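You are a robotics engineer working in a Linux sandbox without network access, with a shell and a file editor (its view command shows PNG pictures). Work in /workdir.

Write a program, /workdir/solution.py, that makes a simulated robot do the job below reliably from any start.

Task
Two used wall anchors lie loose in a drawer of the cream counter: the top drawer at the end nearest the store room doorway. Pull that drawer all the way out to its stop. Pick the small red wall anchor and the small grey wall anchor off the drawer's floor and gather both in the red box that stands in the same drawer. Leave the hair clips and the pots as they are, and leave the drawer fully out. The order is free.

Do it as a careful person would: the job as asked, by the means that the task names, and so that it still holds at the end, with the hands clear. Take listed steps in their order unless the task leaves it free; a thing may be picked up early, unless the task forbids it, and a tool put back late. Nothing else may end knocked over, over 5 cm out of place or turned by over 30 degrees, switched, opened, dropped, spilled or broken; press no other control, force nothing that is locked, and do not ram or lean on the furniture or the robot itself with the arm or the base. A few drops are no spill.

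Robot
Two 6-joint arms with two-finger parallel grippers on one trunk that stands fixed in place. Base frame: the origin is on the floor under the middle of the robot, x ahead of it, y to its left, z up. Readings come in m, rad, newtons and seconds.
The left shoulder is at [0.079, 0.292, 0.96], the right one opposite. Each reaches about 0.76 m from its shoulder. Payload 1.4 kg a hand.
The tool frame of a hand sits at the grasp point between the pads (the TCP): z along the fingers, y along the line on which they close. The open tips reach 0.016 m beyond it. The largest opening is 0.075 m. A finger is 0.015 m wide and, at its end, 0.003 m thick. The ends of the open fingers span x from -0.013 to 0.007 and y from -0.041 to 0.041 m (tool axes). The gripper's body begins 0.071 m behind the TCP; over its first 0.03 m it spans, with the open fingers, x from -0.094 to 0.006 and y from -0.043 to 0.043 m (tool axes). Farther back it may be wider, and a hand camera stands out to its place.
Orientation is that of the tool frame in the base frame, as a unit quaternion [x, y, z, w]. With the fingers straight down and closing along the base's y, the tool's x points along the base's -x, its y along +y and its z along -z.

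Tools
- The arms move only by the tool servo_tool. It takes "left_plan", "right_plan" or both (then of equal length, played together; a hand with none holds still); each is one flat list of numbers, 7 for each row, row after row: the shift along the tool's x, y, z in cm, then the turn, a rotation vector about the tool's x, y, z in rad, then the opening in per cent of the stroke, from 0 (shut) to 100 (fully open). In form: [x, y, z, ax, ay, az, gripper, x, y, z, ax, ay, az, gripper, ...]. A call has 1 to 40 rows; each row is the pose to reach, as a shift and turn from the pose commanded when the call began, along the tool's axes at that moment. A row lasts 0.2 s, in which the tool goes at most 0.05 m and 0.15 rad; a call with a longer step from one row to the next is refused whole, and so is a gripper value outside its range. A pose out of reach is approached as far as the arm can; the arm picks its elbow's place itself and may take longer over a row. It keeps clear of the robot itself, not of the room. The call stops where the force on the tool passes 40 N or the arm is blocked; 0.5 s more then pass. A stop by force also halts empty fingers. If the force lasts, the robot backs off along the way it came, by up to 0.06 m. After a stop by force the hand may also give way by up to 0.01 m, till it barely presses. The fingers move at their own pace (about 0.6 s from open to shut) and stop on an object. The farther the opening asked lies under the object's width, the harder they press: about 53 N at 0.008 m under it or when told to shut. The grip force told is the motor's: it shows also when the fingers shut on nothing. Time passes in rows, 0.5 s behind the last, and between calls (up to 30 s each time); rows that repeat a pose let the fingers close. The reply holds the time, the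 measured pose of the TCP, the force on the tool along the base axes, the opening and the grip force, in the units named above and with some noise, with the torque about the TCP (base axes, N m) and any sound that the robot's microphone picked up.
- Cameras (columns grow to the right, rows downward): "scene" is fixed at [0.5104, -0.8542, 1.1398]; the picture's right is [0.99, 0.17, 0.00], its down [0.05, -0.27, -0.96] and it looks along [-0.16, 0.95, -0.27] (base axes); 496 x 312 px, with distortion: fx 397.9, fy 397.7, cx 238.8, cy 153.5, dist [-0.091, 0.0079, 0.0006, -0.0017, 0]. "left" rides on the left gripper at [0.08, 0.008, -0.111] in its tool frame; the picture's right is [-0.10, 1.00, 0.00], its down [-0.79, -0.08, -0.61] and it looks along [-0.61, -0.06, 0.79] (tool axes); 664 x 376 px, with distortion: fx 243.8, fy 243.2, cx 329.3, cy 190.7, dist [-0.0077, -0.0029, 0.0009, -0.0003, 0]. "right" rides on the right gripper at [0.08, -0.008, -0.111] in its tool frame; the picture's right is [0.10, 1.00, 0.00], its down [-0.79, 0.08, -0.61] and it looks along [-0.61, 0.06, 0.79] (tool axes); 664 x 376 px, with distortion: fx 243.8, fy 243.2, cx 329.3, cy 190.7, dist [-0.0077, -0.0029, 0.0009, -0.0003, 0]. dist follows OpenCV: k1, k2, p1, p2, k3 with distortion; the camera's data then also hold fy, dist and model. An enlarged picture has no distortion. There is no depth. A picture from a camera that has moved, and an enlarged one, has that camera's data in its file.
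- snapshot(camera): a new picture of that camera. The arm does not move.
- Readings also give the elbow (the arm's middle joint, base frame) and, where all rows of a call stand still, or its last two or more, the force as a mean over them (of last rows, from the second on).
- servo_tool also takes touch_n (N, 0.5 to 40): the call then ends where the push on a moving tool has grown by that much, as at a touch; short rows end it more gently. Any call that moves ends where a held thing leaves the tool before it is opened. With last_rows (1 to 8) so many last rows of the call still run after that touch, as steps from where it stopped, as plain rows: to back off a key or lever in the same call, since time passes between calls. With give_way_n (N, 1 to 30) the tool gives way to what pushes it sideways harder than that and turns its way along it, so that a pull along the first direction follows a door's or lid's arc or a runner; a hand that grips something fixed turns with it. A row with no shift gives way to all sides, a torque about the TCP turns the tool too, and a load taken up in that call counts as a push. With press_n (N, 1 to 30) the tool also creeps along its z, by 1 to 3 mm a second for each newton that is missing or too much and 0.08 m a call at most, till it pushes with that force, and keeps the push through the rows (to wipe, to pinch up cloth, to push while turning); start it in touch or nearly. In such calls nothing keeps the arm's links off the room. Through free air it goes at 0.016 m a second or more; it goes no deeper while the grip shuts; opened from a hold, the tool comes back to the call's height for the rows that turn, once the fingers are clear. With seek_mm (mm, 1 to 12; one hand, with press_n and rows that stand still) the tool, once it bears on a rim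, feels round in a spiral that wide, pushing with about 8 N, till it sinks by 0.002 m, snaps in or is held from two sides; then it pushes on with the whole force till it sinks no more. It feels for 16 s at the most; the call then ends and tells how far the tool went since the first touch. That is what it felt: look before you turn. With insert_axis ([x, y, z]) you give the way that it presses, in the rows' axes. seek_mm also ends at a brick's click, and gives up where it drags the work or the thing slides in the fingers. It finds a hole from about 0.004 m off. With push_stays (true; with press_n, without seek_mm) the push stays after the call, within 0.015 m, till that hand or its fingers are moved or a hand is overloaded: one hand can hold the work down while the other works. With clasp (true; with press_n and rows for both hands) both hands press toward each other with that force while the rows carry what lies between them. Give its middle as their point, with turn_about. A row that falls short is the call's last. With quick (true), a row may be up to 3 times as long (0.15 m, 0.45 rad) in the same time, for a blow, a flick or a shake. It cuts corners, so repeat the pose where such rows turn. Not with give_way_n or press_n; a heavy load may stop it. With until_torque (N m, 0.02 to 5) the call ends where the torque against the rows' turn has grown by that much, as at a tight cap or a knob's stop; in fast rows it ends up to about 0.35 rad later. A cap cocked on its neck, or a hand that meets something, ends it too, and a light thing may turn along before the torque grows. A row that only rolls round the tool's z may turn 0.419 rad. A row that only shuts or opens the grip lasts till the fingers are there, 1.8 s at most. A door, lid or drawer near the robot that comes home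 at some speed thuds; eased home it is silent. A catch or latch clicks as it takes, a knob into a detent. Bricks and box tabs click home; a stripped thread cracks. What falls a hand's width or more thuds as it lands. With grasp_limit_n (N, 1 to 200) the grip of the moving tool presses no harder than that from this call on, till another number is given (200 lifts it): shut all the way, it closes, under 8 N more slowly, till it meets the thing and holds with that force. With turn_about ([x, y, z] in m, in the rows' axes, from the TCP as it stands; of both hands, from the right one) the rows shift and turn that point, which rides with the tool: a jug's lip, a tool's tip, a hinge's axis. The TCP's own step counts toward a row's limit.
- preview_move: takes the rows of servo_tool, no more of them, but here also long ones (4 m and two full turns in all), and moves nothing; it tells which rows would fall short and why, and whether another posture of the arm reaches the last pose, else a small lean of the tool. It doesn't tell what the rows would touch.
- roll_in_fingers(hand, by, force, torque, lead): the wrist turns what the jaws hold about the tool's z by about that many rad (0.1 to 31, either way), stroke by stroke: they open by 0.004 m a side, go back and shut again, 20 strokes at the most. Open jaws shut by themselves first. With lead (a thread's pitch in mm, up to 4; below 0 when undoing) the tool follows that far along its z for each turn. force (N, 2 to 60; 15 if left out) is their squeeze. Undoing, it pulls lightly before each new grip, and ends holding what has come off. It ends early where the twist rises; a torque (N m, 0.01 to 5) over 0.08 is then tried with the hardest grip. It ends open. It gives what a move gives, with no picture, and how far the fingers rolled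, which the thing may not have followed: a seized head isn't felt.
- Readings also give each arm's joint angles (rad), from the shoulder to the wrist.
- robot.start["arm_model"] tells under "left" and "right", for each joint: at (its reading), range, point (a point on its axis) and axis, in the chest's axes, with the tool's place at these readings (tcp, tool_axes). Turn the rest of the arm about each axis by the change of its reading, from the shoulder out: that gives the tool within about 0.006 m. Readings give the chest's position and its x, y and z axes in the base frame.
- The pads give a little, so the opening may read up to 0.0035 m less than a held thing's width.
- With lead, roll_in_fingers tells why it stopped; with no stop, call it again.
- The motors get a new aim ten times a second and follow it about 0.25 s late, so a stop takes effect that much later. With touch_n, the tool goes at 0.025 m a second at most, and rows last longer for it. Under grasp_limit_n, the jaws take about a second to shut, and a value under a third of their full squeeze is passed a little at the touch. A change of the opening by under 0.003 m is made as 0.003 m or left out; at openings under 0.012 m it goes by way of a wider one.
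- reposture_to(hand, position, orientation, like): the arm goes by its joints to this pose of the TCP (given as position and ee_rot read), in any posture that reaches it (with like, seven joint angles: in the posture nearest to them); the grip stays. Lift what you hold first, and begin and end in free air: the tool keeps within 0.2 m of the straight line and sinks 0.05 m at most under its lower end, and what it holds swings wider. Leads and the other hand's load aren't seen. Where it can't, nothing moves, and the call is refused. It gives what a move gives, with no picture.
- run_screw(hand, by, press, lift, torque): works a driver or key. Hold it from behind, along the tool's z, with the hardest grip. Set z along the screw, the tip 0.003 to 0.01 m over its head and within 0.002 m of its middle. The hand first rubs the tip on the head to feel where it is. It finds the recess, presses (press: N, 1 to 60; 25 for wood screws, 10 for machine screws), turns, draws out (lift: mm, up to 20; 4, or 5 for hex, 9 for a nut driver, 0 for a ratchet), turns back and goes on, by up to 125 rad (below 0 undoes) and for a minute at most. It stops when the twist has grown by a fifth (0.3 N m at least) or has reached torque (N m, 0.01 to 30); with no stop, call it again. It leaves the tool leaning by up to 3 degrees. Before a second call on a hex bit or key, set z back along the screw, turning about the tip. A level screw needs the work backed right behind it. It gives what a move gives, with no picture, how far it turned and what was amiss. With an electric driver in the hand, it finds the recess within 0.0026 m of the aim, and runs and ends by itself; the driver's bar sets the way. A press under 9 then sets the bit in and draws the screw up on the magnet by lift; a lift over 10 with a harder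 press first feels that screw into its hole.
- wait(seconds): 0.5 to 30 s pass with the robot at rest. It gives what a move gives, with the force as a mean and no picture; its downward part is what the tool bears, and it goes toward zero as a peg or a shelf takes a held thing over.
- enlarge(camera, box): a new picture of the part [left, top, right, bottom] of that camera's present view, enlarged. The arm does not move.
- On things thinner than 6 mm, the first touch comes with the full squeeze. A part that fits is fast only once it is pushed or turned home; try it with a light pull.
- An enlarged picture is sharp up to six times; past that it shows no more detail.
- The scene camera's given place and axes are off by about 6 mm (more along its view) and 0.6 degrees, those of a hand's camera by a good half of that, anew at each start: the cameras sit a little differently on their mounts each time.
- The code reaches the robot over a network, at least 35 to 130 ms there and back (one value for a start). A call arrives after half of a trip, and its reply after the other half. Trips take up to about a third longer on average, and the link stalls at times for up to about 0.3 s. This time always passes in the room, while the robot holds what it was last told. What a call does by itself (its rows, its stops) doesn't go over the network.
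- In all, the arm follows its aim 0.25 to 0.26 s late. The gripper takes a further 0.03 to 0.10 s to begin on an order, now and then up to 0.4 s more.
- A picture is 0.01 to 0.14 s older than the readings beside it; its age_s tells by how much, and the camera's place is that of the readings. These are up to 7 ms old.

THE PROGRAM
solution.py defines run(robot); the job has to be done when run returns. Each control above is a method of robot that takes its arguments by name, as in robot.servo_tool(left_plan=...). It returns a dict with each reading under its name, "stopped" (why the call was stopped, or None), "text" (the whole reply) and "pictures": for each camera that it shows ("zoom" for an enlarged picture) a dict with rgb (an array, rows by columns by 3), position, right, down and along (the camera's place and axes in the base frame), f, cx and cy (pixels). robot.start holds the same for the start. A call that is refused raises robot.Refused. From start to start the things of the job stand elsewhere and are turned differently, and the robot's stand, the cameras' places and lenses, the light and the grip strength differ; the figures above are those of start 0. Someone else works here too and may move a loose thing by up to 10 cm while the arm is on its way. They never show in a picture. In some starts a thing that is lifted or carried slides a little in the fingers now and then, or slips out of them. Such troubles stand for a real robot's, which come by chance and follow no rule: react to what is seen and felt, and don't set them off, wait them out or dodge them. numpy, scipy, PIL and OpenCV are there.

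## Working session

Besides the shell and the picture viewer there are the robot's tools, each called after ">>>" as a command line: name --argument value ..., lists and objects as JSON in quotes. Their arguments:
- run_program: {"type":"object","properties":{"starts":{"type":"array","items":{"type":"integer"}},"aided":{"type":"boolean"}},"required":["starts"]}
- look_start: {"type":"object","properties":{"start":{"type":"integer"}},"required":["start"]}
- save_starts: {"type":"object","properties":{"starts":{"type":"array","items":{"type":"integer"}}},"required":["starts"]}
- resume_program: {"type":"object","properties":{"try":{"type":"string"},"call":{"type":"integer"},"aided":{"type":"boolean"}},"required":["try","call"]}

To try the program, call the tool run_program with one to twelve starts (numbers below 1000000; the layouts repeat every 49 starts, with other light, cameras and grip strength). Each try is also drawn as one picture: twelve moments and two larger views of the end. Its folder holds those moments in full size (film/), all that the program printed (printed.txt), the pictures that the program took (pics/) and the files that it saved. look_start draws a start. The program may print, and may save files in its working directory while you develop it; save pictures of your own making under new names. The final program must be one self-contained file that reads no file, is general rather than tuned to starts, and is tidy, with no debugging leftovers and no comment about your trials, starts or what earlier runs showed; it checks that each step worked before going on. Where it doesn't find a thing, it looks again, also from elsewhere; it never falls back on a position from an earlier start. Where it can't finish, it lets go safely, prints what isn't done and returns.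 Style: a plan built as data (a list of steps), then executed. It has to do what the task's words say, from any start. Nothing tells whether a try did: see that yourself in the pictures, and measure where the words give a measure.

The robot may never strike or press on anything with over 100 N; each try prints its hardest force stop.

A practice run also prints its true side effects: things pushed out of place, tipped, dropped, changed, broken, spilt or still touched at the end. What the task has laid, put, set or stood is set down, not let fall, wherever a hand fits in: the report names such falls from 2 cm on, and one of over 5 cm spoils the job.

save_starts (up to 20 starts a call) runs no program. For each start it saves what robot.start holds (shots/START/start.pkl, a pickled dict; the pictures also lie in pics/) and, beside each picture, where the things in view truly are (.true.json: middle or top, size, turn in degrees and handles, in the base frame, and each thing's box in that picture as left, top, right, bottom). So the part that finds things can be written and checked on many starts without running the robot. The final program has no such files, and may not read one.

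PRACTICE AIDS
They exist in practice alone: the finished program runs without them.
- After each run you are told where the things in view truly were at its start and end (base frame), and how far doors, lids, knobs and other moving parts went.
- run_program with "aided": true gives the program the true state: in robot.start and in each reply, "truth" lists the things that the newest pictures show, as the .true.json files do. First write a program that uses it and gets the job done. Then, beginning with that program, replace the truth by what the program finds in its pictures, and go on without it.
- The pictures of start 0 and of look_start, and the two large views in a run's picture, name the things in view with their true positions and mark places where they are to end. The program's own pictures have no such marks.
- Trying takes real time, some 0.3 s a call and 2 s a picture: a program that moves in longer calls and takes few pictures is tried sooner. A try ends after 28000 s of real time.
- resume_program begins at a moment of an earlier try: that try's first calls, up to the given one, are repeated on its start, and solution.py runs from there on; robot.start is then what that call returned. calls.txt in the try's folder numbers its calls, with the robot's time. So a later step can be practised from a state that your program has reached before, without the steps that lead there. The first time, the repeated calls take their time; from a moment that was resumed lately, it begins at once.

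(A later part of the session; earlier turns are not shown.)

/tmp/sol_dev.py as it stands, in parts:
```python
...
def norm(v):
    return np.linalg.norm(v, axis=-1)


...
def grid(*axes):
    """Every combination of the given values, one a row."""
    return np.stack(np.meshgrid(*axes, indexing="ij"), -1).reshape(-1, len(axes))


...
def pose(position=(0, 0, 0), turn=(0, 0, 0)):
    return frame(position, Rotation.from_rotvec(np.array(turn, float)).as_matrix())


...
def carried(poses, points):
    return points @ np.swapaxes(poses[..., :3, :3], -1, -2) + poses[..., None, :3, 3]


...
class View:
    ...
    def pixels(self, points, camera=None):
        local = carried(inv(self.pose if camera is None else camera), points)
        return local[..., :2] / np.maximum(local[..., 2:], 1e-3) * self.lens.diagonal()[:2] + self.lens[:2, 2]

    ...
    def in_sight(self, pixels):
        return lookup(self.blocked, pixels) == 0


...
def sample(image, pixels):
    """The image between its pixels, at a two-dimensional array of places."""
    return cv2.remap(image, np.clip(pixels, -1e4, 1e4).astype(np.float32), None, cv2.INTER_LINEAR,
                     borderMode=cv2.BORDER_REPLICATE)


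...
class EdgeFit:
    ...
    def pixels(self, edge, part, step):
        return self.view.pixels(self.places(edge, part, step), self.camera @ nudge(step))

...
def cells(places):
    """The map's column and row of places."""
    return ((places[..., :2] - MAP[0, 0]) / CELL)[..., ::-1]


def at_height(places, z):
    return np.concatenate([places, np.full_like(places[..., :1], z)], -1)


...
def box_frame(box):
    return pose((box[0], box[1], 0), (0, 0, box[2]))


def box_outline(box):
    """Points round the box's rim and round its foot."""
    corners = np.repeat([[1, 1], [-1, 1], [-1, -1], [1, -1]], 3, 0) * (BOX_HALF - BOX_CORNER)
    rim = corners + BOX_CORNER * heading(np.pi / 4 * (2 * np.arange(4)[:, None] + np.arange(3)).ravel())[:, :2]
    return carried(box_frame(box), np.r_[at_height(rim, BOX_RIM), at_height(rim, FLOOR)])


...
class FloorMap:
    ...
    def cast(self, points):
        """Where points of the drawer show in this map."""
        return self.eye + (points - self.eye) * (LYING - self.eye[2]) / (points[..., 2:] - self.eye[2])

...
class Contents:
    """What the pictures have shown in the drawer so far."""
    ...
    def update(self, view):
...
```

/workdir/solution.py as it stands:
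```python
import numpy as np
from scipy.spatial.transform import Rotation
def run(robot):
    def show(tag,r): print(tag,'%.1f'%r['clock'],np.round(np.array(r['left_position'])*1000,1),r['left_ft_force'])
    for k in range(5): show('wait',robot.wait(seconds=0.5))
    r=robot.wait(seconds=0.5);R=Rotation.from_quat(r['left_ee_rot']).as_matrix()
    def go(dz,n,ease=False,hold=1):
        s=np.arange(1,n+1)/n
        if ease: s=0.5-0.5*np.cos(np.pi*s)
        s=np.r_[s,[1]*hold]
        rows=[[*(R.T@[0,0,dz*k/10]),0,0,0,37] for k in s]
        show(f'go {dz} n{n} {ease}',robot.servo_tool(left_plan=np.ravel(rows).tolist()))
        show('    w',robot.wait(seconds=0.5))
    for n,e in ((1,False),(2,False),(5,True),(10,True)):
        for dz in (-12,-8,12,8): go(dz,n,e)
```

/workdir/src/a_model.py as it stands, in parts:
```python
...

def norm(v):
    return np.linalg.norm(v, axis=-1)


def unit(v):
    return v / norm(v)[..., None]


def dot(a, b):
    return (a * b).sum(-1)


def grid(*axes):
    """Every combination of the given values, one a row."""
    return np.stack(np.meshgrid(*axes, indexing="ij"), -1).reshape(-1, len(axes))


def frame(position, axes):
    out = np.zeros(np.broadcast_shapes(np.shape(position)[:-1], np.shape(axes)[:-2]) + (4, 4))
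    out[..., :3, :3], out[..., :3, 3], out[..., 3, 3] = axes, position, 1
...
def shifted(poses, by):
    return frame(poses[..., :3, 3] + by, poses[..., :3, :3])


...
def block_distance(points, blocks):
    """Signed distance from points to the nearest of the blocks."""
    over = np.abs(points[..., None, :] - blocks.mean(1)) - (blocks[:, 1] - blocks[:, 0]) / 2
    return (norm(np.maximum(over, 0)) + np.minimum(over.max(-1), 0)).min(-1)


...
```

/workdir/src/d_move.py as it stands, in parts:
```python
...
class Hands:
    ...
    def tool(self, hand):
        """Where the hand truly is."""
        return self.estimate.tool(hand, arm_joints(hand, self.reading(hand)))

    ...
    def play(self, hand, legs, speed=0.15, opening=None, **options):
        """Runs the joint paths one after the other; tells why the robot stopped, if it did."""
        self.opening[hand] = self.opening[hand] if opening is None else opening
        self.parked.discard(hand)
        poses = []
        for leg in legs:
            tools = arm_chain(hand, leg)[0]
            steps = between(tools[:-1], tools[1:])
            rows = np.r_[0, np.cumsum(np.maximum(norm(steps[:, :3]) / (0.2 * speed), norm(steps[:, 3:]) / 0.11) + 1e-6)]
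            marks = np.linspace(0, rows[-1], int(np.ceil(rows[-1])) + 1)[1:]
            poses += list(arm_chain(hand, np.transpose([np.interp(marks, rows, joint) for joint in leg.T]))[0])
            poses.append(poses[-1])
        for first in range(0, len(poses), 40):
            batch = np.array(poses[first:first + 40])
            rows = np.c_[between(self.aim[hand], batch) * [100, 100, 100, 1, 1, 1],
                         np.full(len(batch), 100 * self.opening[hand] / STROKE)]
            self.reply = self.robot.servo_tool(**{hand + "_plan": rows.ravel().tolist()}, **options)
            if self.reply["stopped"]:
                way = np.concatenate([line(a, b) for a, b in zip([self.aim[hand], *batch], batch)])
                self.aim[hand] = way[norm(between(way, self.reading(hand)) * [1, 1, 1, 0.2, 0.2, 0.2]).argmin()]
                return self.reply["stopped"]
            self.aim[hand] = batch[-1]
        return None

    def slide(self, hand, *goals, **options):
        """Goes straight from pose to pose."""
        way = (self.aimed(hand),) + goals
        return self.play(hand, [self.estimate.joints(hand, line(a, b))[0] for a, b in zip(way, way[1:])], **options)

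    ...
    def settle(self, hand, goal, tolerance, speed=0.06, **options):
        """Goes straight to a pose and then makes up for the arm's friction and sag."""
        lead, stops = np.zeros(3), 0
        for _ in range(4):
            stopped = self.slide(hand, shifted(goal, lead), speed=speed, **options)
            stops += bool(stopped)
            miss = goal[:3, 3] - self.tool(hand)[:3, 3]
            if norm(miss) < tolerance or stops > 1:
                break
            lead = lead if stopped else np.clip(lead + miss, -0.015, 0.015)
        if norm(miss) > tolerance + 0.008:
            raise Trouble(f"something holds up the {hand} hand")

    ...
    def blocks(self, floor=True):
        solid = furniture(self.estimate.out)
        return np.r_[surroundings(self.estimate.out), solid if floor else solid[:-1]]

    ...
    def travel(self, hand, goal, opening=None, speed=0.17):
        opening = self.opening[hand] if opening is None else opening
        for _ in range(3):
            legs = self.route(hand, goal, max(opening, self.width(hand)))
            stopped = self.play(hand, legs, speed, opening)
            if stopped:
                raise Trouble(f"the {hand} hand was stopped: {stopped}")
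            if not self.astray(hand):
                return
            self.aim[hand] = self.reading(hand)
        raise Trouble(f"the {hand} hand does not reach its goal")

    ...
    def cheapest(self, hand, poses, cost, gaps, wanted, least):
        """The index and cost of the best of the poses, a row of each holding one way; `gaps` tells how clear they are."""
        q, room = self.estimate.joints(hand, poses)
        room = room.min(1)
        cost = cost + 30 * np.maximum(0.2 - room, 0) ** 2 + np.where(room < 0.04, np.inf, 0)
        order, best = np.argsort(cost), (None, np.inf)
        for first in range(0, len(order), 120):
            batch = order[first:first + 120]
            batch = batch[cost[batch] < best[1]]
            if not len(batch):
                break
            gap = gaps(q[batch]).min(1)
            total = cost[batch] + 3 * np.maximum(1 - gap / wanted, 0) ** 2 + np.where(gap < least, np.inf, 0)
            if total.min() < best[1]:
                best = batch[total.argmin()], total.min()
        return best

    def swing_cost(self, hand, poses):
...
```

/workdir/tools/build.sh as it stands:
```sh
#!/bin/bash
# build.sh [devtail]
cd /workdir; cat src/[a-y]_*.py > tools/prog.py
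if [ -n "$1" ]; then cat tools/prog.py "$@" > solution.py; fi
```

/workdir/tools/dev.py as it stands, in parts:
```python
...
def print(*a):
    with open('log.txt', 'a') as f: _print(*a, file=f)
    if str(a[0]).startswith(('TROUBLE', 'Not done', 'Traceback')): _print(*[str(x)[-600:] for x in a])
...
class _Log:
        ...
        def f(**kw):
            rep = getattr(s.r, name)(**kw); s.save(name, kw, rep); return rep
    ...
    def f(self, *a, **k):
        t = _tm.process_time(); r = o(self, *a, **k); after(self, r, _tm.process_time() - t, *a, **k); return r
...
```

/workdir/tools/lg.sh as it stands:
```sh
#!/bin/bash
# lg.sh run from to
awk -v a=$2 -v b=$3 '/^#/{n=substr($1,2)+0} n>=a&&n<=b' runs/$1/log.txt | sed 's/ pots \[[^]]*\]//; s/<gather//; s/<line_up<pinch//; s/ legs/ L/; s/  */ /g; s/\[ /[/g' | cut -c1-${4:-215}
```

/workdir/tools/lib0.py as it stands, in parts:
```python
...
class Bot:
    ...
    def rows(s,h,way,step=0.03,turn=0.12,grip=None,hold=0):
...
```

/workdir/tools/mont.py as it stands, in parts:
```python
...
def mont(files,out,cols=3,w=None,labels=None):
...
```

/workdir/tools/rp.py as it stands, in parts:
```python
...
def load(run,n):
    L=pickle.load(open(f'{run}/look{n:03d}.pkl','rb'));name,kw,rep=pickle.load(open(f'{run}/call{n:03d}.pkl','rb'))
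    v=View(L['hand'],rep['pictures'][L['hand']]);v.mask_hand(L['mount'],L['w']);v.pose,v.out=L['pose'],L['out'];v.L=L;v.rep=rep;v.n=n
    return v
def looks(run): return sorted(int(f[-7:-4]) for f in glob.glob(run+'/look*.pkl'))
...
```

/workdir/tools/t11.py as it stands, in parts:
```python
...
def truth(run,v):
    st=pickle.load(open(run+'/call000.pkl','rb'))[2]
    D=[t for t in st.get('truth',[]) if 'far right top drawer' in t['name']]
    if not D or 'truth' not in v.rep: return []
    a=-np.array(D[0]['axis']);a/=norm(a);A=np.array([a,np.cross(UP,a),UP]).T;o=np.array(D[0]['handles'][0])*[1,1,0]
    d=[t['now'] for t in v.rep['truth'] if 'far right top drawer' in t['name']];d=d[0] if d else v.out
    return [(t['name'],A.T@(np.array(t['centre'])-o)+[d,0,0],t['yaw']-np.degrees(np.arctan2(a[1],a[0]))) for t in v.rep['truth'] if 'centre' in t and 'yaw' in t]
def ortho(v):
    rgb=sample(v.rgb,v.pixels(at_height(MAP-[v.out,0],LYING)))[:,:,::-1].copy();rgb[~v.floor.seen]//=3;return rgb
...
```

```bash
cd /workdir && tools/lg.sh 010_start2 20 200 200; cat runs/010_start2/printed.txt | tail -20
```

```text
#20 t52 l draw_to_stop L1 at [-83.2 60.9 817.3] lag [13.7 0.9 -3.7] 2.8d F [5.2 -1.6 -1.5] w 0.0 
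#21 t53 l draw_to_stop L1 at [-97.8 60.9 817.1] lag [14.1 0.9 -3.9] 2.6d F [5.2 -1.2 -2.1] w 0.0 
#22 t54 l draw_to_stop L1 at [-113.8 60.6 817.2] lag [13. 0.6 -3.8] 2.6d F [4.5 -1.7 -2. ] w 0.0 
#23 t55 l draw_to_stop L1 at [-116.7 59.8 818.1] lag [25.1 -0.2 -2.9] 4.8d F [8.4 0.4 -1.6] w 0.0 
#24 t58 l back_off<draw_to_stop L2 at [86.3 61.1 893.8] lag [-1.6 1.2 -4.3] 0.8d F [0.5 0.1 -1.7] w 0.0 
#25 LOOK l True 324/336 chi1 step [-0.7 -0.7 -0.4] [-0.2 -0. -0.1] out 389.3 box(125 -144 y143) red(283 -111 y92 n2) grey(277 -178 y149 n2) TRUE out 390.0 w(283 -109 700 y90) s(127 -143 719 y143) w(27
 GRASP left yaw,lean,roll [180. 20. 0.] off 0.0 open 0.028 cost 0.35 z 713.4 1.7s
#26 t67 l travel<close_in L1 at [280.9 -105.1 843. ] lag [-1.8 1.2 -0.5] 0.6d F [2.4 -4.1 -0.9] w 28.1 
#27 LOOK l True 161/207 chi2 step [-0.3 -4.3 1.5] [0.2 -0.3 -0.2] out 388.9 box(125 -146 y143) red(282 -111 y90 n3) grey(274 -178 y152 n3) TRUE out 390.0 w(283 -109 700 y90) s(127 -143 719 y143) w(275
#28 t72 l travel<close_in L1 at [279.2 -104.1 764. ] lag [-2. 2.2 -7.5] 1.0d F [7. -7.7 -1.4] w 28.1 
#29 LOOK l True 97/123 chi6 step [-2. 1.4 1.4] [0.1 0.2 0.1] out 388.7 box(121 -147 y141) red(279 -112 y91 n4) grey(274 -178 y152 n3) TRUE out 390.0 w(283 -109 700 y90) s(127 -143 719 y143) w(275 -177
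#30 t75 l settle<close_in L1 at [275.8 -104.1 762.9] lag [-2. 3.2 -8.5] 1.1d F [3.7 -4.2 -1. ] w 28.1 
#31 t76 l settle<close_in L1 at [281.6 -110.9 782.3] lag [1.8 -0.4 2.4] 0.8d F [-3.7 3.4 0. ] w 28.1 
#32 t77 l settle<close_in L1 at [273.1 -102.1 757.9] lag [-2.8 4.9 -11.1] 1.5d F [3.2 -3.7 -1.4] w 28.1 
#33 t78 l settle<close_in L1 at [282.4 -112.4 787.8] lag [1.8 -0.2 5.2] 1.0d F [-6. 6.3 -0.4] w 28.1 
TROUBLE put the red anchor in the box - something holds up the left hand
 GRASP left yaw,lean,roll [180. 20. 0.] off 0.0 open 0.028 cost 0.17 z 713.4 1.6s
#34 t81 l travel<close_in L1 at [277.7 -106.5 770.3] lag [-0.7 0.8 -1.1] 0.6d F [1.3 -1.2 0. ] w 28.1 
#35 LOOK l True 112/140 chi4 step [-1.2 0.8 0.4] [0.1 0.3 -0.1] out 388.7 box(120 -147 y141) red(278 -112 y91 n5) grey(274 -178 y152 n3) TRUE out 390.0 w(283 -109 700 y90) s(127 -143 719 y143) w(275 -
#36 t85 l settle<close_in L1 at [277.5 -106.8 770.7] lag [-0.8 0.5 -0.8] 0.8d F [2.3 -2.1 -0.4] w 28.1 
#37 t87 l settle<close_in L1 at [279.2 -108.7 736.4] lag [0.9 -1.4 8. ] 0.5d F [-2.4 2.4 1.6] w 28.1 
#38 t88 l settle<close_in L1 at [278.2 -107.4 726.2] lag [0.7 -1.5 5.7] 0.5d F [-5.8 6.5 2.6] w 28.1 
#39 LOOK l True 49/82 chi1 step [-0.4 0.6 0.3] [-0. -0. 0.2] out 388.7 box(121 -146 y143) red(277 -113 y90 n6) grey(274 -178 y152 n3) TRUE out 390.0 w(283 -109 700 y90) s(127 -143 719 y143) w(275 -177
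#40 t92 l touch_down<pinch L1 at [279. -109.3 712.5] lag [2.5 -2.9 9.8] 0.8d F [-1.3 0.3 2.7] w 28.1 
#41 t93 l pinch L1 at [277.6 -109.4 712.3] lag [1.1 -3. 9.6] 0.5d F [-2.7 2.5 3.4] w 7.3 
 RELEASE [-11. 0.] [-135. 30. -10.] z 720.0 3.2s
#42 t98 l settle<carry_to_box L1 at [274.1 -104.1 768.5] lag [-3.1 3.8 -13. ] 1.4d F [0.1 0.6 -2.6] w 7.3 
#43 t99 l settle<carry_to_box L1 at [281.6 -113.2 801.6] lag [1.3 -1.6 7.2] 1.0d F [-5.2 6.6 -0.2] w 7.3 
#44 t100 l settle<carry_to_box L1 at [271.6 -101.9 760.6] lag [-4.3 4.3 -13.6] 2.0d F [6.2 -7.5 -1.3] w 7.3 
#45 t102 l settle<carry_to_box L1 at [283.3 -115.1 803.2] lag [1.8 -2.9 8.2] 1.3d F [-6. 7. -0.2] w 7.3 
TROUBLE put the red anchor in the box - something holds up the left hand
#46 t103 l travel<recover L1 at [273.6 -104.1 763.2] lag [-3.6 3.8 -12.3] 1.7d F [5.6 -7.1 -1.4] w 7.3 
#47 t104 l settle<lay<recover L1 at [274.2 -104.9 757.8] lag [-3. 2.9 -9.7] 1.4d F [6. -6.6 -1. ] w 7.3 
#48 t105 l settle<lay<recover L1 at [282.7 -115.2 785. ] lag [2.5 -4.5 7.9] 1.4d F [3.2 -3.8 1.5] w 7.3 
#49 t106 l settle<lay<recover L1 at [269.9 -100. 748.1] lag [-4.7 3.3 -11.3] 1.7d F [6. -6.9 -2.1] w 7.3 
#50 t108 l settle<lay<recover L1 at [282. -112.3 781. ] lag [0. -1.2 2.3] 0.4d F [-5.3 4.6 -0.2] w 7.3 
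#51 t116 l travel<survey<search L1 at [168.7 -1.7 915.8] lag [-1.3 -1.7 -4.2] 0.8d F [2. -2.6 -0.4] w 7.3 
#52 LOOK l True 267/281 chi7 step [-0.4 1.3 -2.2] [0.2 -0.2 -0.3] out 389.4 box(121 -146 y143) grey(276 -178 y149 n4) TRUE out 389.8 w(168 -4 904 y25) s(127 -143 719 y143) w(275 -177 700 y149) 3.0s
#53 t123 l travel<survey<search L1 at [238.6 58.1 922. ] lag [-1.4 -1.9 2. ] 0.3d F [-5.3 4. -1. ] w 7.3 
#54 LOOK l True 217/236 chi5 step [0.5 -1.2 -0.5] [-0.4 0.2 -0.3] out 389.5 box(126 -146 y143) grey(276 -178 y150 n5) TRUE out 389.8 w(238 59 909 y130) s(127 -143 719 y143) w(275 -177 700 y149) 2.8s
#55 t130 l travel<park<survey<search L1 at [56.7 424.2 1030.6] lag [0.5 0.6 0.6] 0.8d F [2.1 0.8 2.5] w 7.3 
#56 t134 r travel<survey<search L1 at [100.3 -118.2 921.9] lag [0.3 1.8 1.9] 0.5d F [0.8 -1.4 2.2] w 0.0 
#57 LOOK r True 232/252 chi1 step [0.2 -3.1 -2.4] [0.1 -0.1 -0.2] out 389.5 box(126 -145 y142) grey(276 -177 y150 n6) TRUE out 389.8 w(57 421 1016 y19) s(127 -143 719 y143) w(275 -177 700 y149) 3.2s
#58 t142 r travel<survey<search L1 at [170.6 -179.5 919.1] lag [0.6 0.5 -0.9] 0.6d F [3.1 1.7 -0.1] w 0.0 
#59 LOOK r True 171/207 chi5 step [-2.3 1.7 2.5] [0.1 0. -0.4] out 389.5 box(126 -145 y143) grey(276 -179 y150 n7) TRUE out 389.8 w(57 421 1016 y19) s(127 -143 719 y143) w(275 -177 700 y149) 2.8s
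TROUBLE put the red anchor in the box - the anchor is not in sight
#61 t155 l travel<recover L1 at [278.8 -107.5 780.1] lag [0.8 0.4 4.7] 0.6d F [-5.5 5.6 1.7] w 7.3 
#62 t156 l settle<lay<recover L1 at [280. -109.3 776. ] lag [2. -1.5 8.6] 0.9d F [-3.8 2.8 1.5] w 7.3 
#63 t156 l settle<lay<recover L1 at [276.2 -105.6 761.2] lag [0.3 0.7 2.3] 0.6d F [1.3 -1.2 0.6] w 7.3 
#64 t158 l settle<lay<recover L1 at [279. -108.6 769.7] lag [1.3 -0. 4.6] 0.6d F [-7.3 8.6 0.3] w 7.3 
#65 t160 l settle<lay<recover L1 at [279.9 -109.3 732.4] lag [1.9 -1.5 7. ] 0.6d F [-2.4 2.4 1.8] w 7.3 
#66 t161 l settle<lay<recover L1 at [276.8 -106.4 721.7] lag [0.7 -0.1 3.3] 0.5d F [1.9 -1.5 -0.2] w 7.3 
#67 t162 l touch_down<lay<recover L1 at [278. -107.5 716. ] lag [0.7 0.2 6.8] 0.6d F [-6. 6.4 2.5] w 7.3 
#68 t163 l grip<lay<recover L1 at [278.6 -107.8 715.7] lag [1.3 -0.1 6.6] 0.5d F [-5.4 5.9 1.2] w 18.4 
#69 t165 l back_off<lay<recover L1 at [277. -104.8 777.1] lag [-1.6 3. -10.6] 0.9d F [1. -0.7 -1.8] w 18.4 
#70 t171 r travel<park<survey<search L1 at [45.1 -418.3 1027.7] lag [-0.8 0.4 -2.3] 1.0d F [1. 1.1 -1.8] w 0.0 
#71 t174 l travel<survey<search L1 at [170.1 117. 917.6] lag [0.1 -3. -2.4] 0.6d F [-0.5 0.1 -0.9] w 0.0 
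#72 LOOK l True 229/266 chi4 step [2.1 -0.2 -0.5] [-0.1 -0.3 0.1] out 389.5 box(126 -146 y143) red(280 -107 y92 n1) grey(276 -178 y148 n8) TRUE out 389.8 w(280 -105 700 y91) s(127 -143 719 y143) w(275
#73 t180 l travel<survey L1 at [237.6 -58.2 922.4] lag [-2.4 1.8 2.4] 0.5d F [-3.9 5.5 -2. ] w 0.0 
#74 LOOK l True 166/176 chi3 step [0.4 -1.3 -2.2] [0.5 -0. 0.2] out 389.5 box(126 -146 y143) red(277 -106 y92 n2) grey(273 -177 y149 n9) TRUE out 389.8 w(280 -105 700 y91) s(127 -143 719 y143) w(275 -
 GRASP right yaw,lean,roll [0. 5. 0.] off 0.0 open 0.028 cost 0.42 z 712.5 2.0s
#75 t189 l travel<park<close_in L1 at [57.1 423. 1029.7] lag [1.3 1.6 -0.3] 0.5d F [2.6 0.7 2.5] w 0.0 
#76 t195 r travel<close_in L2 at [274.7 -107.9 845.3] lag [-2.7 -0.8 2.8] 0.3d F [-8.2 -4.1 -0.7] w 28.1 
#77 LOOK r True 104/173 chi5 step [0.9 -0.3 3. ] [-0.4 -0.2 -0.3] out 389.5 box(126 -144 y143) red(281 -104 y91 n3) grey(273 -177 y149 n9) TRUE out 389.8 w(280 -105 700 y91) s(127 -143 719 y143) w(275
#78 t200 r travel<close_in L1 at [281.5 -103.2 776.3] lag [0.8 2. 5.7] 0.9d F [0.1 0.6 1.5] w 28.1 
#79 LOOK r True 58/82 chi3 step [0.2 -0.7 1.5] [-0.1 -0.1 -0.1] out 389.5 box(125 -145 y143) red(279 -105 y91 n4) grey(273 -177 y149 n9) TRUE out 389.8 w(280 -105 700 y91) s(127 -143 719 y143) w(275 -
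#80 t203 r settle<close_in L1 at [279.4 -104.1 773.9] lag [0.1 1.6 3.3] 0.4d F [-0.1 0.1 0.7] w 28.1 
#81 t206 r settle<close_in L1 at [280.6 -103.4 733. ] lag [1.3 2.3 5.4] 0.7d F [-3.2 -2. 2.5] w 28.1 
#82 t207 r settle<close_in L1 at [279.4 -105.1 727.9] lag [1.3 2.9 5.8] 0.8d F [0.9 0.5 2.7] w 28.1 
#83 LOOK r True 36/44 chi2 step [-1.2 -0. 0.2] [-0.1 -0.3 -0. ] out 389.5 box(125 -145 y143) red(281 -103 y91 n5) grey(273 -177 y149 n9) TRUE out 389.8 w(280 -105 700 y91) s(127 -143 719 y143) w(275 -
#84 t211 r touch_down<pinch L1 at [279.9 -105.2 713.5] lag [0.1 1.9 11.8] 0.4d F [-3.3 -2.3 6. ] w 27.9 
#85 t212 r pinch L1 at [280.8 -105. 713.3] lag [1. 2.1 11.6] 0.4d F [-4.7 -1.3 6.8] w 7.5 
 RELEASE [-22. 0.] [60. 10. -10.] z 719.8 8.4s
#86 t222 r settle<carry_to_box L1 at [277.5 -106.5 773. ] lag [-3.7 -2.3 -7.6] 0.8d F [2.6 1.3 -2.7] w 7.5 
#87 t225 r travel<carry_to_box L1 at [138.9 -161.2 780.3] lag [-0.8 -1.3 -1.6] 0.9d F [3.6 1.4 -1.1] w 7.5 
#88 LOOK r True 183/208 chi3 step [0.5 -3.6 -3.1] [0.4 -0.1 0.3] out 389.5 box(126 -146 y142) grey(273 -177 y149 n9) TRUE out 389.5 w(140 -162 766 y67) s(126 -143 719 y143) w(275 -177 700 y149) 2.7s
#89 t229 r settle<lay L1 at [142.1 -161. 776.5] lag [1.5 0.3 2.7] 0.4d F [0. -0.8 1.1] w 7.5 
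#90 t232 r settle<lay L1 at [142.3 -160. 734.5] lag [1.7 1.4 2.7] 0.3d F [0.5 -0.3 2.1] w 7.5 
#91 t233 r touch_down<lay L1 at [140.3 -162.2 719. ] lag [1.3 0.5 2.9] 0.2d F [-0.8 -1.3 2.9] w 7.5 
#92 t234 r grip<lay L1 at [141.7 -162.8 719.3] lag [2.8 -0.1 3.1] 0.6d F [-1.2 -0.2 1.7] w 18.4 
#93 t236 r back_off<lay L1 at [140. -165.3 788.7] lag [-1.7 -2.5 -2.6] 0.4d F [0.6 -0.2 -2.1] w 18.4 
#94 LOOK r True 194/234 chi0 step [-0.4 0.1 0.1] [-0. 0.1 -0. ] out 389.5 box(126 -146 y143) grey(273 -177 y149 n9) TRUE out 389.5 w(145 -157 703 y67) s(126 -143 719 y143) w(275 -177 700 y149) 2.6s
 GRASP right yaw,lean,roll [-10. -10. 8.] off 0.0 open 0.028 cost 1.08 z 714.6 3.1s
#95 t245 r travel<close_in L1 at [270.7 -172.5 846.8] lag [-2.2 1.3 2.2] 0.3d F [-4.3 -2.4 0.5] w 28.5 
#96 LOOK r True 112/133 chi4 step [-0.8 2.3 -3.6] [0. -0.8 -0.5] out 389.5 box(126 -146 y143) grey(279 -177 y149 n10) TRUE out 389.5 w(145 -157 703 y67) s(126 -143 719 y143) w(275 -177 700 y149) 2.4s
#97 t250 r travel<close_in L1 at [279.5 -171. 776.6] lag [1.1 3.1 4. ] 0.6d F [-0.6 0.2 1.2] w 28.5 
#98 LOOK r True 113/123 chi0 step [0.3 -0.5 0.2] [-0.1 0. -0.1] out 389.5 box(126 -146 y143) grey(278 -176 y149 n11) TRUE out 389.5 w(145 -157 703 y67) s(126 -143 719 y143) w(275 -177 700 y149) 2.2s
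#99 t253 r settle<close_in L1 at [279. -170.7 776.3] lag [1.8 2.3 3.7] 0.6d F [-0.9 -0.8 2. ] w 28.5 
#100 t256 r settle<close_in L1 at [278.9 -170.9 733.9] lag [1.6 2.1 4.3] 0.6d F [-0.3 0.9 1.9] w 28.5 
#101 t256 r settle<close_in L1 at [278. -171.8 729.9] lag [2.3 3.3 4.6] 0.6d F [-0.2 0.4 1.5] w 28.5 
#102 LOOK r True 109/114 chi5 step [0.8 -2.1 2.8] [-0.4 0.1 0. ] out 389.4 box(126 -146 y143) grey(276 -176 y148 n12) TRUE out 389.5 w(145 -157 703 y67) s(126 -143 719 y143) w(275 -177 700 y149) 2.0s
#103 t260 r touch_down<pinch L1 at [275.7 -173.4 716.3] lag [2.8 3.2 11.3] 0.7d F [-2.4 -0.8 5.8] w 28.3 
#104 t261 r pinch L1 at [278.7 -171.8 715.4] lag [5.8 4.8 11.7] 1.6d F [-1. 0.9 6.4] w 7.3 
 RELEASE [0. 14.] [75. 0. 0.] z 723.1 15.8s
#105 t279 r settle<carry_to_box L1 at [271.3 -176.1 776.2] lag [-3.9 -2.7 -6.4] 0.8d F [0.9 1. -2.5] w 7.3 
#106 t282 r travel<carry_to_box L1 at [117.1 -160.7 783.2] lag [-0.1 -1.8 -1.9] 0.8d F [2.7 1.9 -2.2] w 7.3 
#107 LOOK r True 128/190 chi21 step [3.9 -1.4 -1.1] [0.8 -0.9 -0.1] out 389.5 box(126 -146 y142) TRUE out 389.4 w(145 -157 703 y67) s(126 -143 719 y143) w(116 -163 768 y82) 2.6s
#108 t286 r settle<lay L1 at [116.9 -159. 779. ] lag [-0.3 -0.1 1.9] 0.2d F [-2.9 -2.7 2.4] w 7.3 
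#109 t288 r settle<lay L1 at [119.1 -157.4 737.7] lag [1.8 1.4 2.6] 0.4d F [-0.3 0.8 1.5] w 7.3 
#110 t290 r touch_down<lay L1 at [117.6 -158.3 722.1] lag [2.1 2. 2.6] 0.4d F [0.3 -0.3 1.8] w 7.3 
#111 t291 r grip<lay L1 at [115.3 -160.1 720.5] lag [-0.2 0.1 0.9] 0.1d F [-1.9 -1.5 1.7] w 18.3 
#112 t292 r back_off<lay L1 at [113.1 -162. 789.6] lag [-2.2 -1.9 -2.9] 0.7d F [4.4 0.8 -2.7] w 18.3 
#113 LOOK r True 151/192 chi22 step [2.6 -1.3 1.1] [-0.1 -0.6 -0.3] out 389.4 box(127 -145 y141) TRUE out 389.4 w(145 -157 703 y67) s(126 -143 719 y143) w(120 -157 703 y81) 2.4s
#114 t302 r travel<survey<look_over L1 at [238.5 -180. 921.9] lag [-1.5 0. 1.9] 0.6d F [-5.3 -1.3 -0.7] w 0.0 
#115 LOOK r True 195/201 chi13 step [-0. 1.7 -2.5] [0.4 0.9 -0.2] out 389.5 box(127 -145 y141) TRUE out 389.4 w(145 -157 703 y67) s(126 -143 719 y143) w(120 -157 703 y81) 2.9s
#116 t309 r travel<park<withdraw L2 at [41.8 -502.2 1029.7] lag [1.6 -1.5 -0.3] 0.4d F [1.5 -1.2 2.3] w 0.0 
TROUBLE put the red anchor in the box - something holds up the left hand
TROUBLE put the red anchor in the box - something holds up the left hand
TROUBLE put the red anchor in the box - the anchor is not in sight
```

```bash
cd /workdir && tools/build.sh tools/dev.py && cat > tools/t13.py <<'E'
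from t11 import *
run=sys.argv[1];ns=[int(a) for a in sys.argv[2:]];ims=[]
for n in ns:
    v=load(run,n);C=Contents();C.update(v);o=ortho(v);f=v.floor
    for nm,X,y in truth(run,v):
        if 'spent' in nm: cv2.polylines(o,[cv2.convexHull(cells(f.cast(box_outline([X[0],X[1],np.radians(y)]))).round().astype(np.int32))],True,(0,255,0))
    if C.box is not None: cv2.polylines(o,[cv2.convexHull(cells(f.cast(box_outline(C.box))).round().astype(np.int32))],True,(255,0,0))
    o2=o.copy();o2[f.red]=(255,0,255)
    ims+= [cv2.resize(v.rgb[:,:,::-1],(880,500)),np.hstack([o[::-1,::-1],o2[::-1,::-1]])[:500,:880]]
    print(n,f.eye*1000,C.box)
mont([cv2.resize(i,(880,500)) for i in ims],'view/a.png',2)
E
python3 tools/t13.py runs/010_start7 58 82 113
```

```text
58 [266.4 -58.9 744.6] None
82 [ 287.7 -263.2  890.1] [ 0.1 -0.1  2.2]
113 [ 291.8 -266.4  894.4] [ 0.1 -0.1  2.1]/workdir/tools/prog.py:690: RuntimeWarning: invalid value encountered in divide
  sums = cv2.filter2D(np.dstack([self.tones[..., :2] * seen, seen]), -1, ring / ring.sum(),
```

View /workdir/view/a.png

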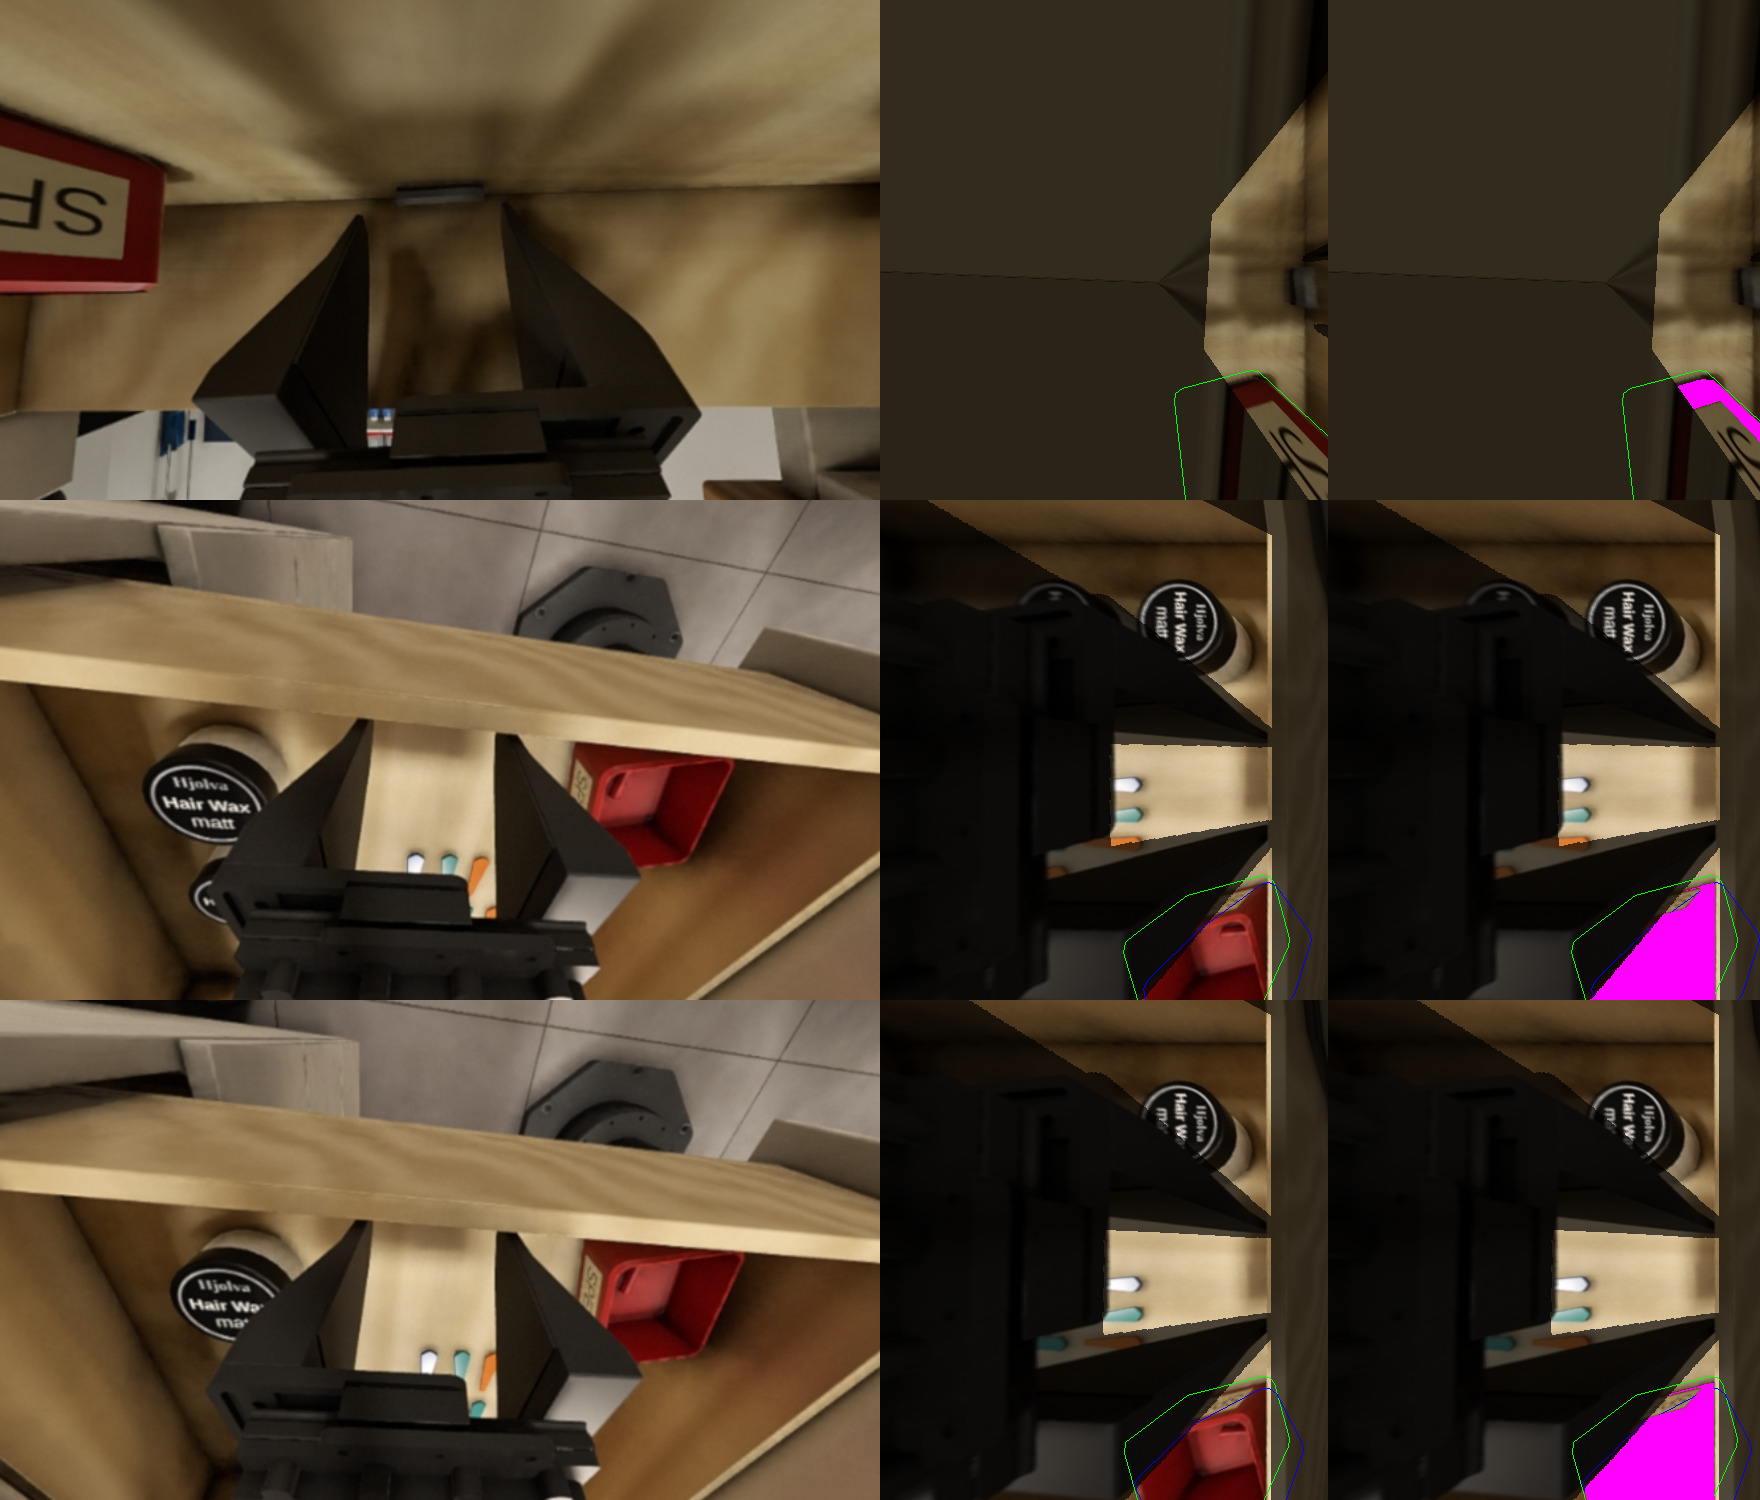

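```bash
cd /workdir && cat > tools/t14.py <<'E'
from t11 import *
ims=[];labs=[]
for run in sys.argv[1:]:
  for n in looks(run):
    v=load(run,n)
    if v.out<0.15 or not v.L['fitted']: continue
    T=truth(run,v);B=[(X,y) for nm,X,y in T if 'spent' in nm]
    if not B: continue
    B=np.array([*B[0][0][:2],np.radians(B[0][1])])
    k=sum(norm(X[:2]-B[:2])<0.05 and X[2]<0.72 for nm,X,y in T if 'anchor' in nm)
    G=grid(np.arange(-.06,.06,.0005),np.arange(-.05,.05,.0005)).reshape(240,200,2)
    P=carried(box_frame(B),at_height(G,BOX_FLOOR+ANCHOR_RADIUS))-[v.out,0,0];px=v.pixels(P)
    eye=v.pose[:3,3]+[v.out,0,0];sl=norm(eye[:2]-B[:2])/(eye[2]-BOX_FLOOR)
    if v.in_sight(px).mean()<0.8 or sl>0.75: continue
    if k==0 and len(ims)%4: continue
    ims.append(sample(v.rgb,px)[:,:,::-1].copy());labs.append(f'{run[-3:]}#{n} k{k} s{sl:.1f}')
print(len(ims))
mont(ims[:45],'view/a.png',9,labels=labs[:45])
E
python3 tools/t14.py runs/010_start* runs/009_start*
```

```text
17
```

View /workdir/view/a.png

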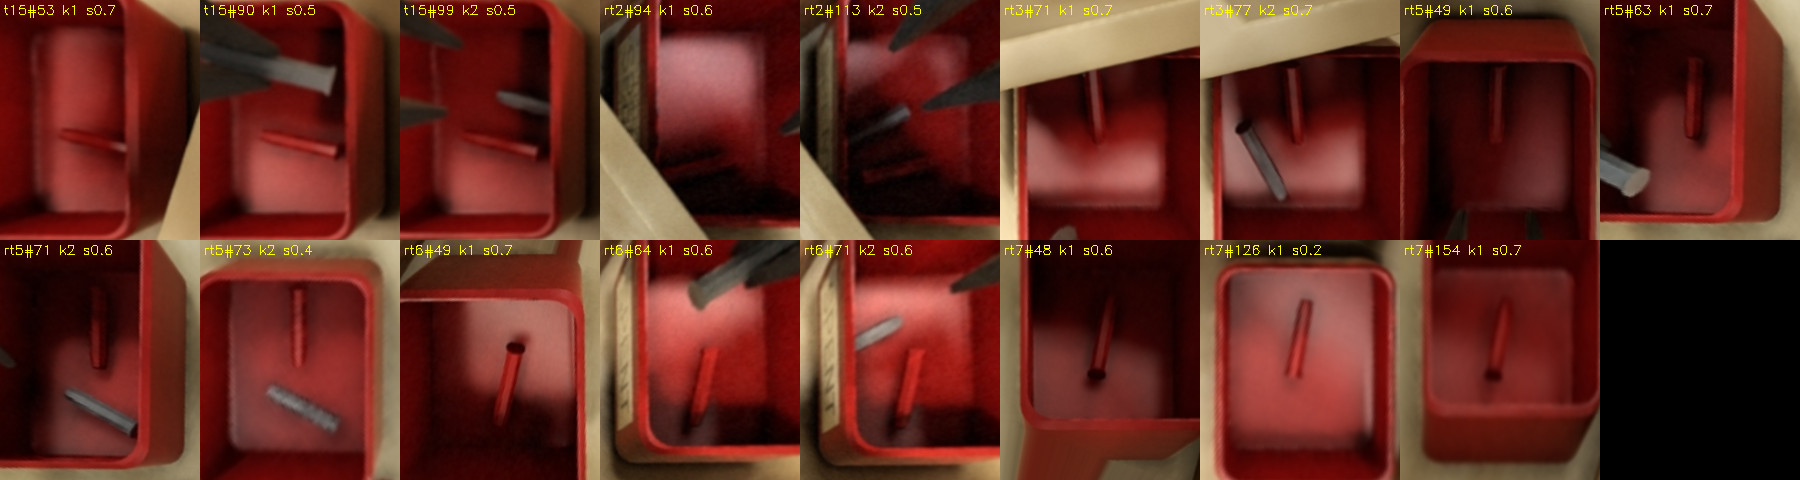

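```bash
cd /workdir && rm -rf src_v2 && cp -r src src_v2 && python3 - <<'E'
import re
def sub(f,a,b):
    s=open(f).read(); assert s.count(a)==1,(f,a,s.count(a)); open(f,'w').write(s.replace(a,b))
sub('src/a_model.py','''    over = np.abs(points[..., None, :] - blocks.mean(1)) - (blocks[:, 1] - blocks[:, 0]) / 2
    return (norm(np.maximum(over, 0)) + np.minimum(over.max(-1), 0)).min(-1)
''','''    columns, nearest = points.reshape(-1, 3).T.astype(np.float32, order="C"), np.inf
    for low, high in blocks[..., None].astype(np.float32):
        over = np.maximum(low - columns, columns - high)
        nearest = np.minimum(nearest, np.sqrt((np.maximum(over, 0) ** 2).sum(0)) + np.minimum(over.max(0), 0))
    return nearest.reshape(points.shape[:-1])
''')
sub('src/a_model.py','''def norm(v):
    return np.linalg.norm(v, axis=-1)


def unit(v):
    return v / norm(v)[..., None]


def dot(a, b):
    return (a * b).sum(-1)
''','''def dot(a, b):
    return np.einsum("...i,...i", a, b)


def norm(v):
    return np.sqrt(dot(v, v))


def unit(v):
    return v / norm(v)[..., None]
''')
sub('src/d_move.py','''            marks = np.linspace(0, rows[-1], int(np.ceil(rows[-1])) + 1)[1:]
''','''            marks = rows[-1] * np.sin(np.linspace(0, np.pi / 2, int(1.4 * rows[-1]) + 6)[1:]) ** 2
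''')
sub('src/d_move.py','''        """Runs the joint paths one after the other; tells why the robot stopped, if it did."""''','''        """Runs the joint paths one after the other, easing in and out; tells why the robot stopped, if it did."""''')
sub('src/d_move.py','''        for _ in range(4):
            stopped = self.slide(hand, shifted(goal, lead), speed=speed, **options)
            stops += bool(stopped)
            miss = goal[:3, 3] - self.tool(hand)[:3, 3]
            if norm(miss) < tolerance or stops > 1:
                break
            lead = lead if stopped else np.clip(lead + miss, -0.015, 0.015)
        if norm(miss) > tolerance + 0.008:
''','''        for _ in range(3):
            stopped = self.slide(hand, shifted(goal, lead), speed=speed, **options)
            stops += bool(stopped)
            miss = goal[:3, 3] - self.tool(hand)[:3, 3]
            if norm(miss) < tolerance or stops > 1:
                break
            lead = lead if stopped else np.clip(lead + 0.85 * miss, -0.015, 0.015)
        if norm(miss) > (tolerance if stops > 1 else 0.018):
''')
sub('src/d_move.py','''        for first in range(0, len(order), 120):
            batch = order[first:first + 120]
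            batch = batch[cost[batch] < best[1]]
            if not len(batch):
                break
            gap = gaps(q[batch]).min(1)
            total = cost[batch] + 3 * np.maximum(1 - gap / wanted, 0) ** 2 + np.where(gap < least, np.inf, 0)
            if total.min() < best[1]:
                best = batch[total.argmin()], total.min()
        return best
''','''        for batch in np.array_split(order, 1 + len(order) // 200):
            total = cost[batch]
            for stage in range(poses.shape[1]):
                batch, total = batch[total < best[1]], total[total < best[1]]
                if len(batch):
                    gap = gaps(q[batch, stage])
                    penalty = np.where(gap < least, np.inf, 3 * np.maximum(1 - gap / wanted, 0) ** 2)
                    total = np.maximum(total, cost[batch] + penalty)
            if total.min(initial=np.inf) < best[1]:
                best = batch[total.argmin()], total.min()
        return best
''')
E
grep -n "cheapest" src/*.py
```

```text
src/d_move.py:181:    def cheapest(self, hand, poses, cost, gaps, wanted, least):
src/e_task.py:92:        plans = {hand: self.cheapest(hand, way, np.abs(tries) @ [2, 0.05] + 0.5 * (hand in self.parked),
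src/e_task.py:141:            plans[hand] = self.cheapest(hand, poses[:, None], 4 * (1 - worth) + again + self.swing_cost(hand, poses),
src/e_task.py:185:                k, total = self.cheapest(hand, way, np.where(total < limit, total, np.inf),
src/e_task.py:284:        k, _ = self.cheapest(hand, way, cost, lambda q: self.clearance(hand, q, opening, blocks, things), 0.011, 0.002)
```

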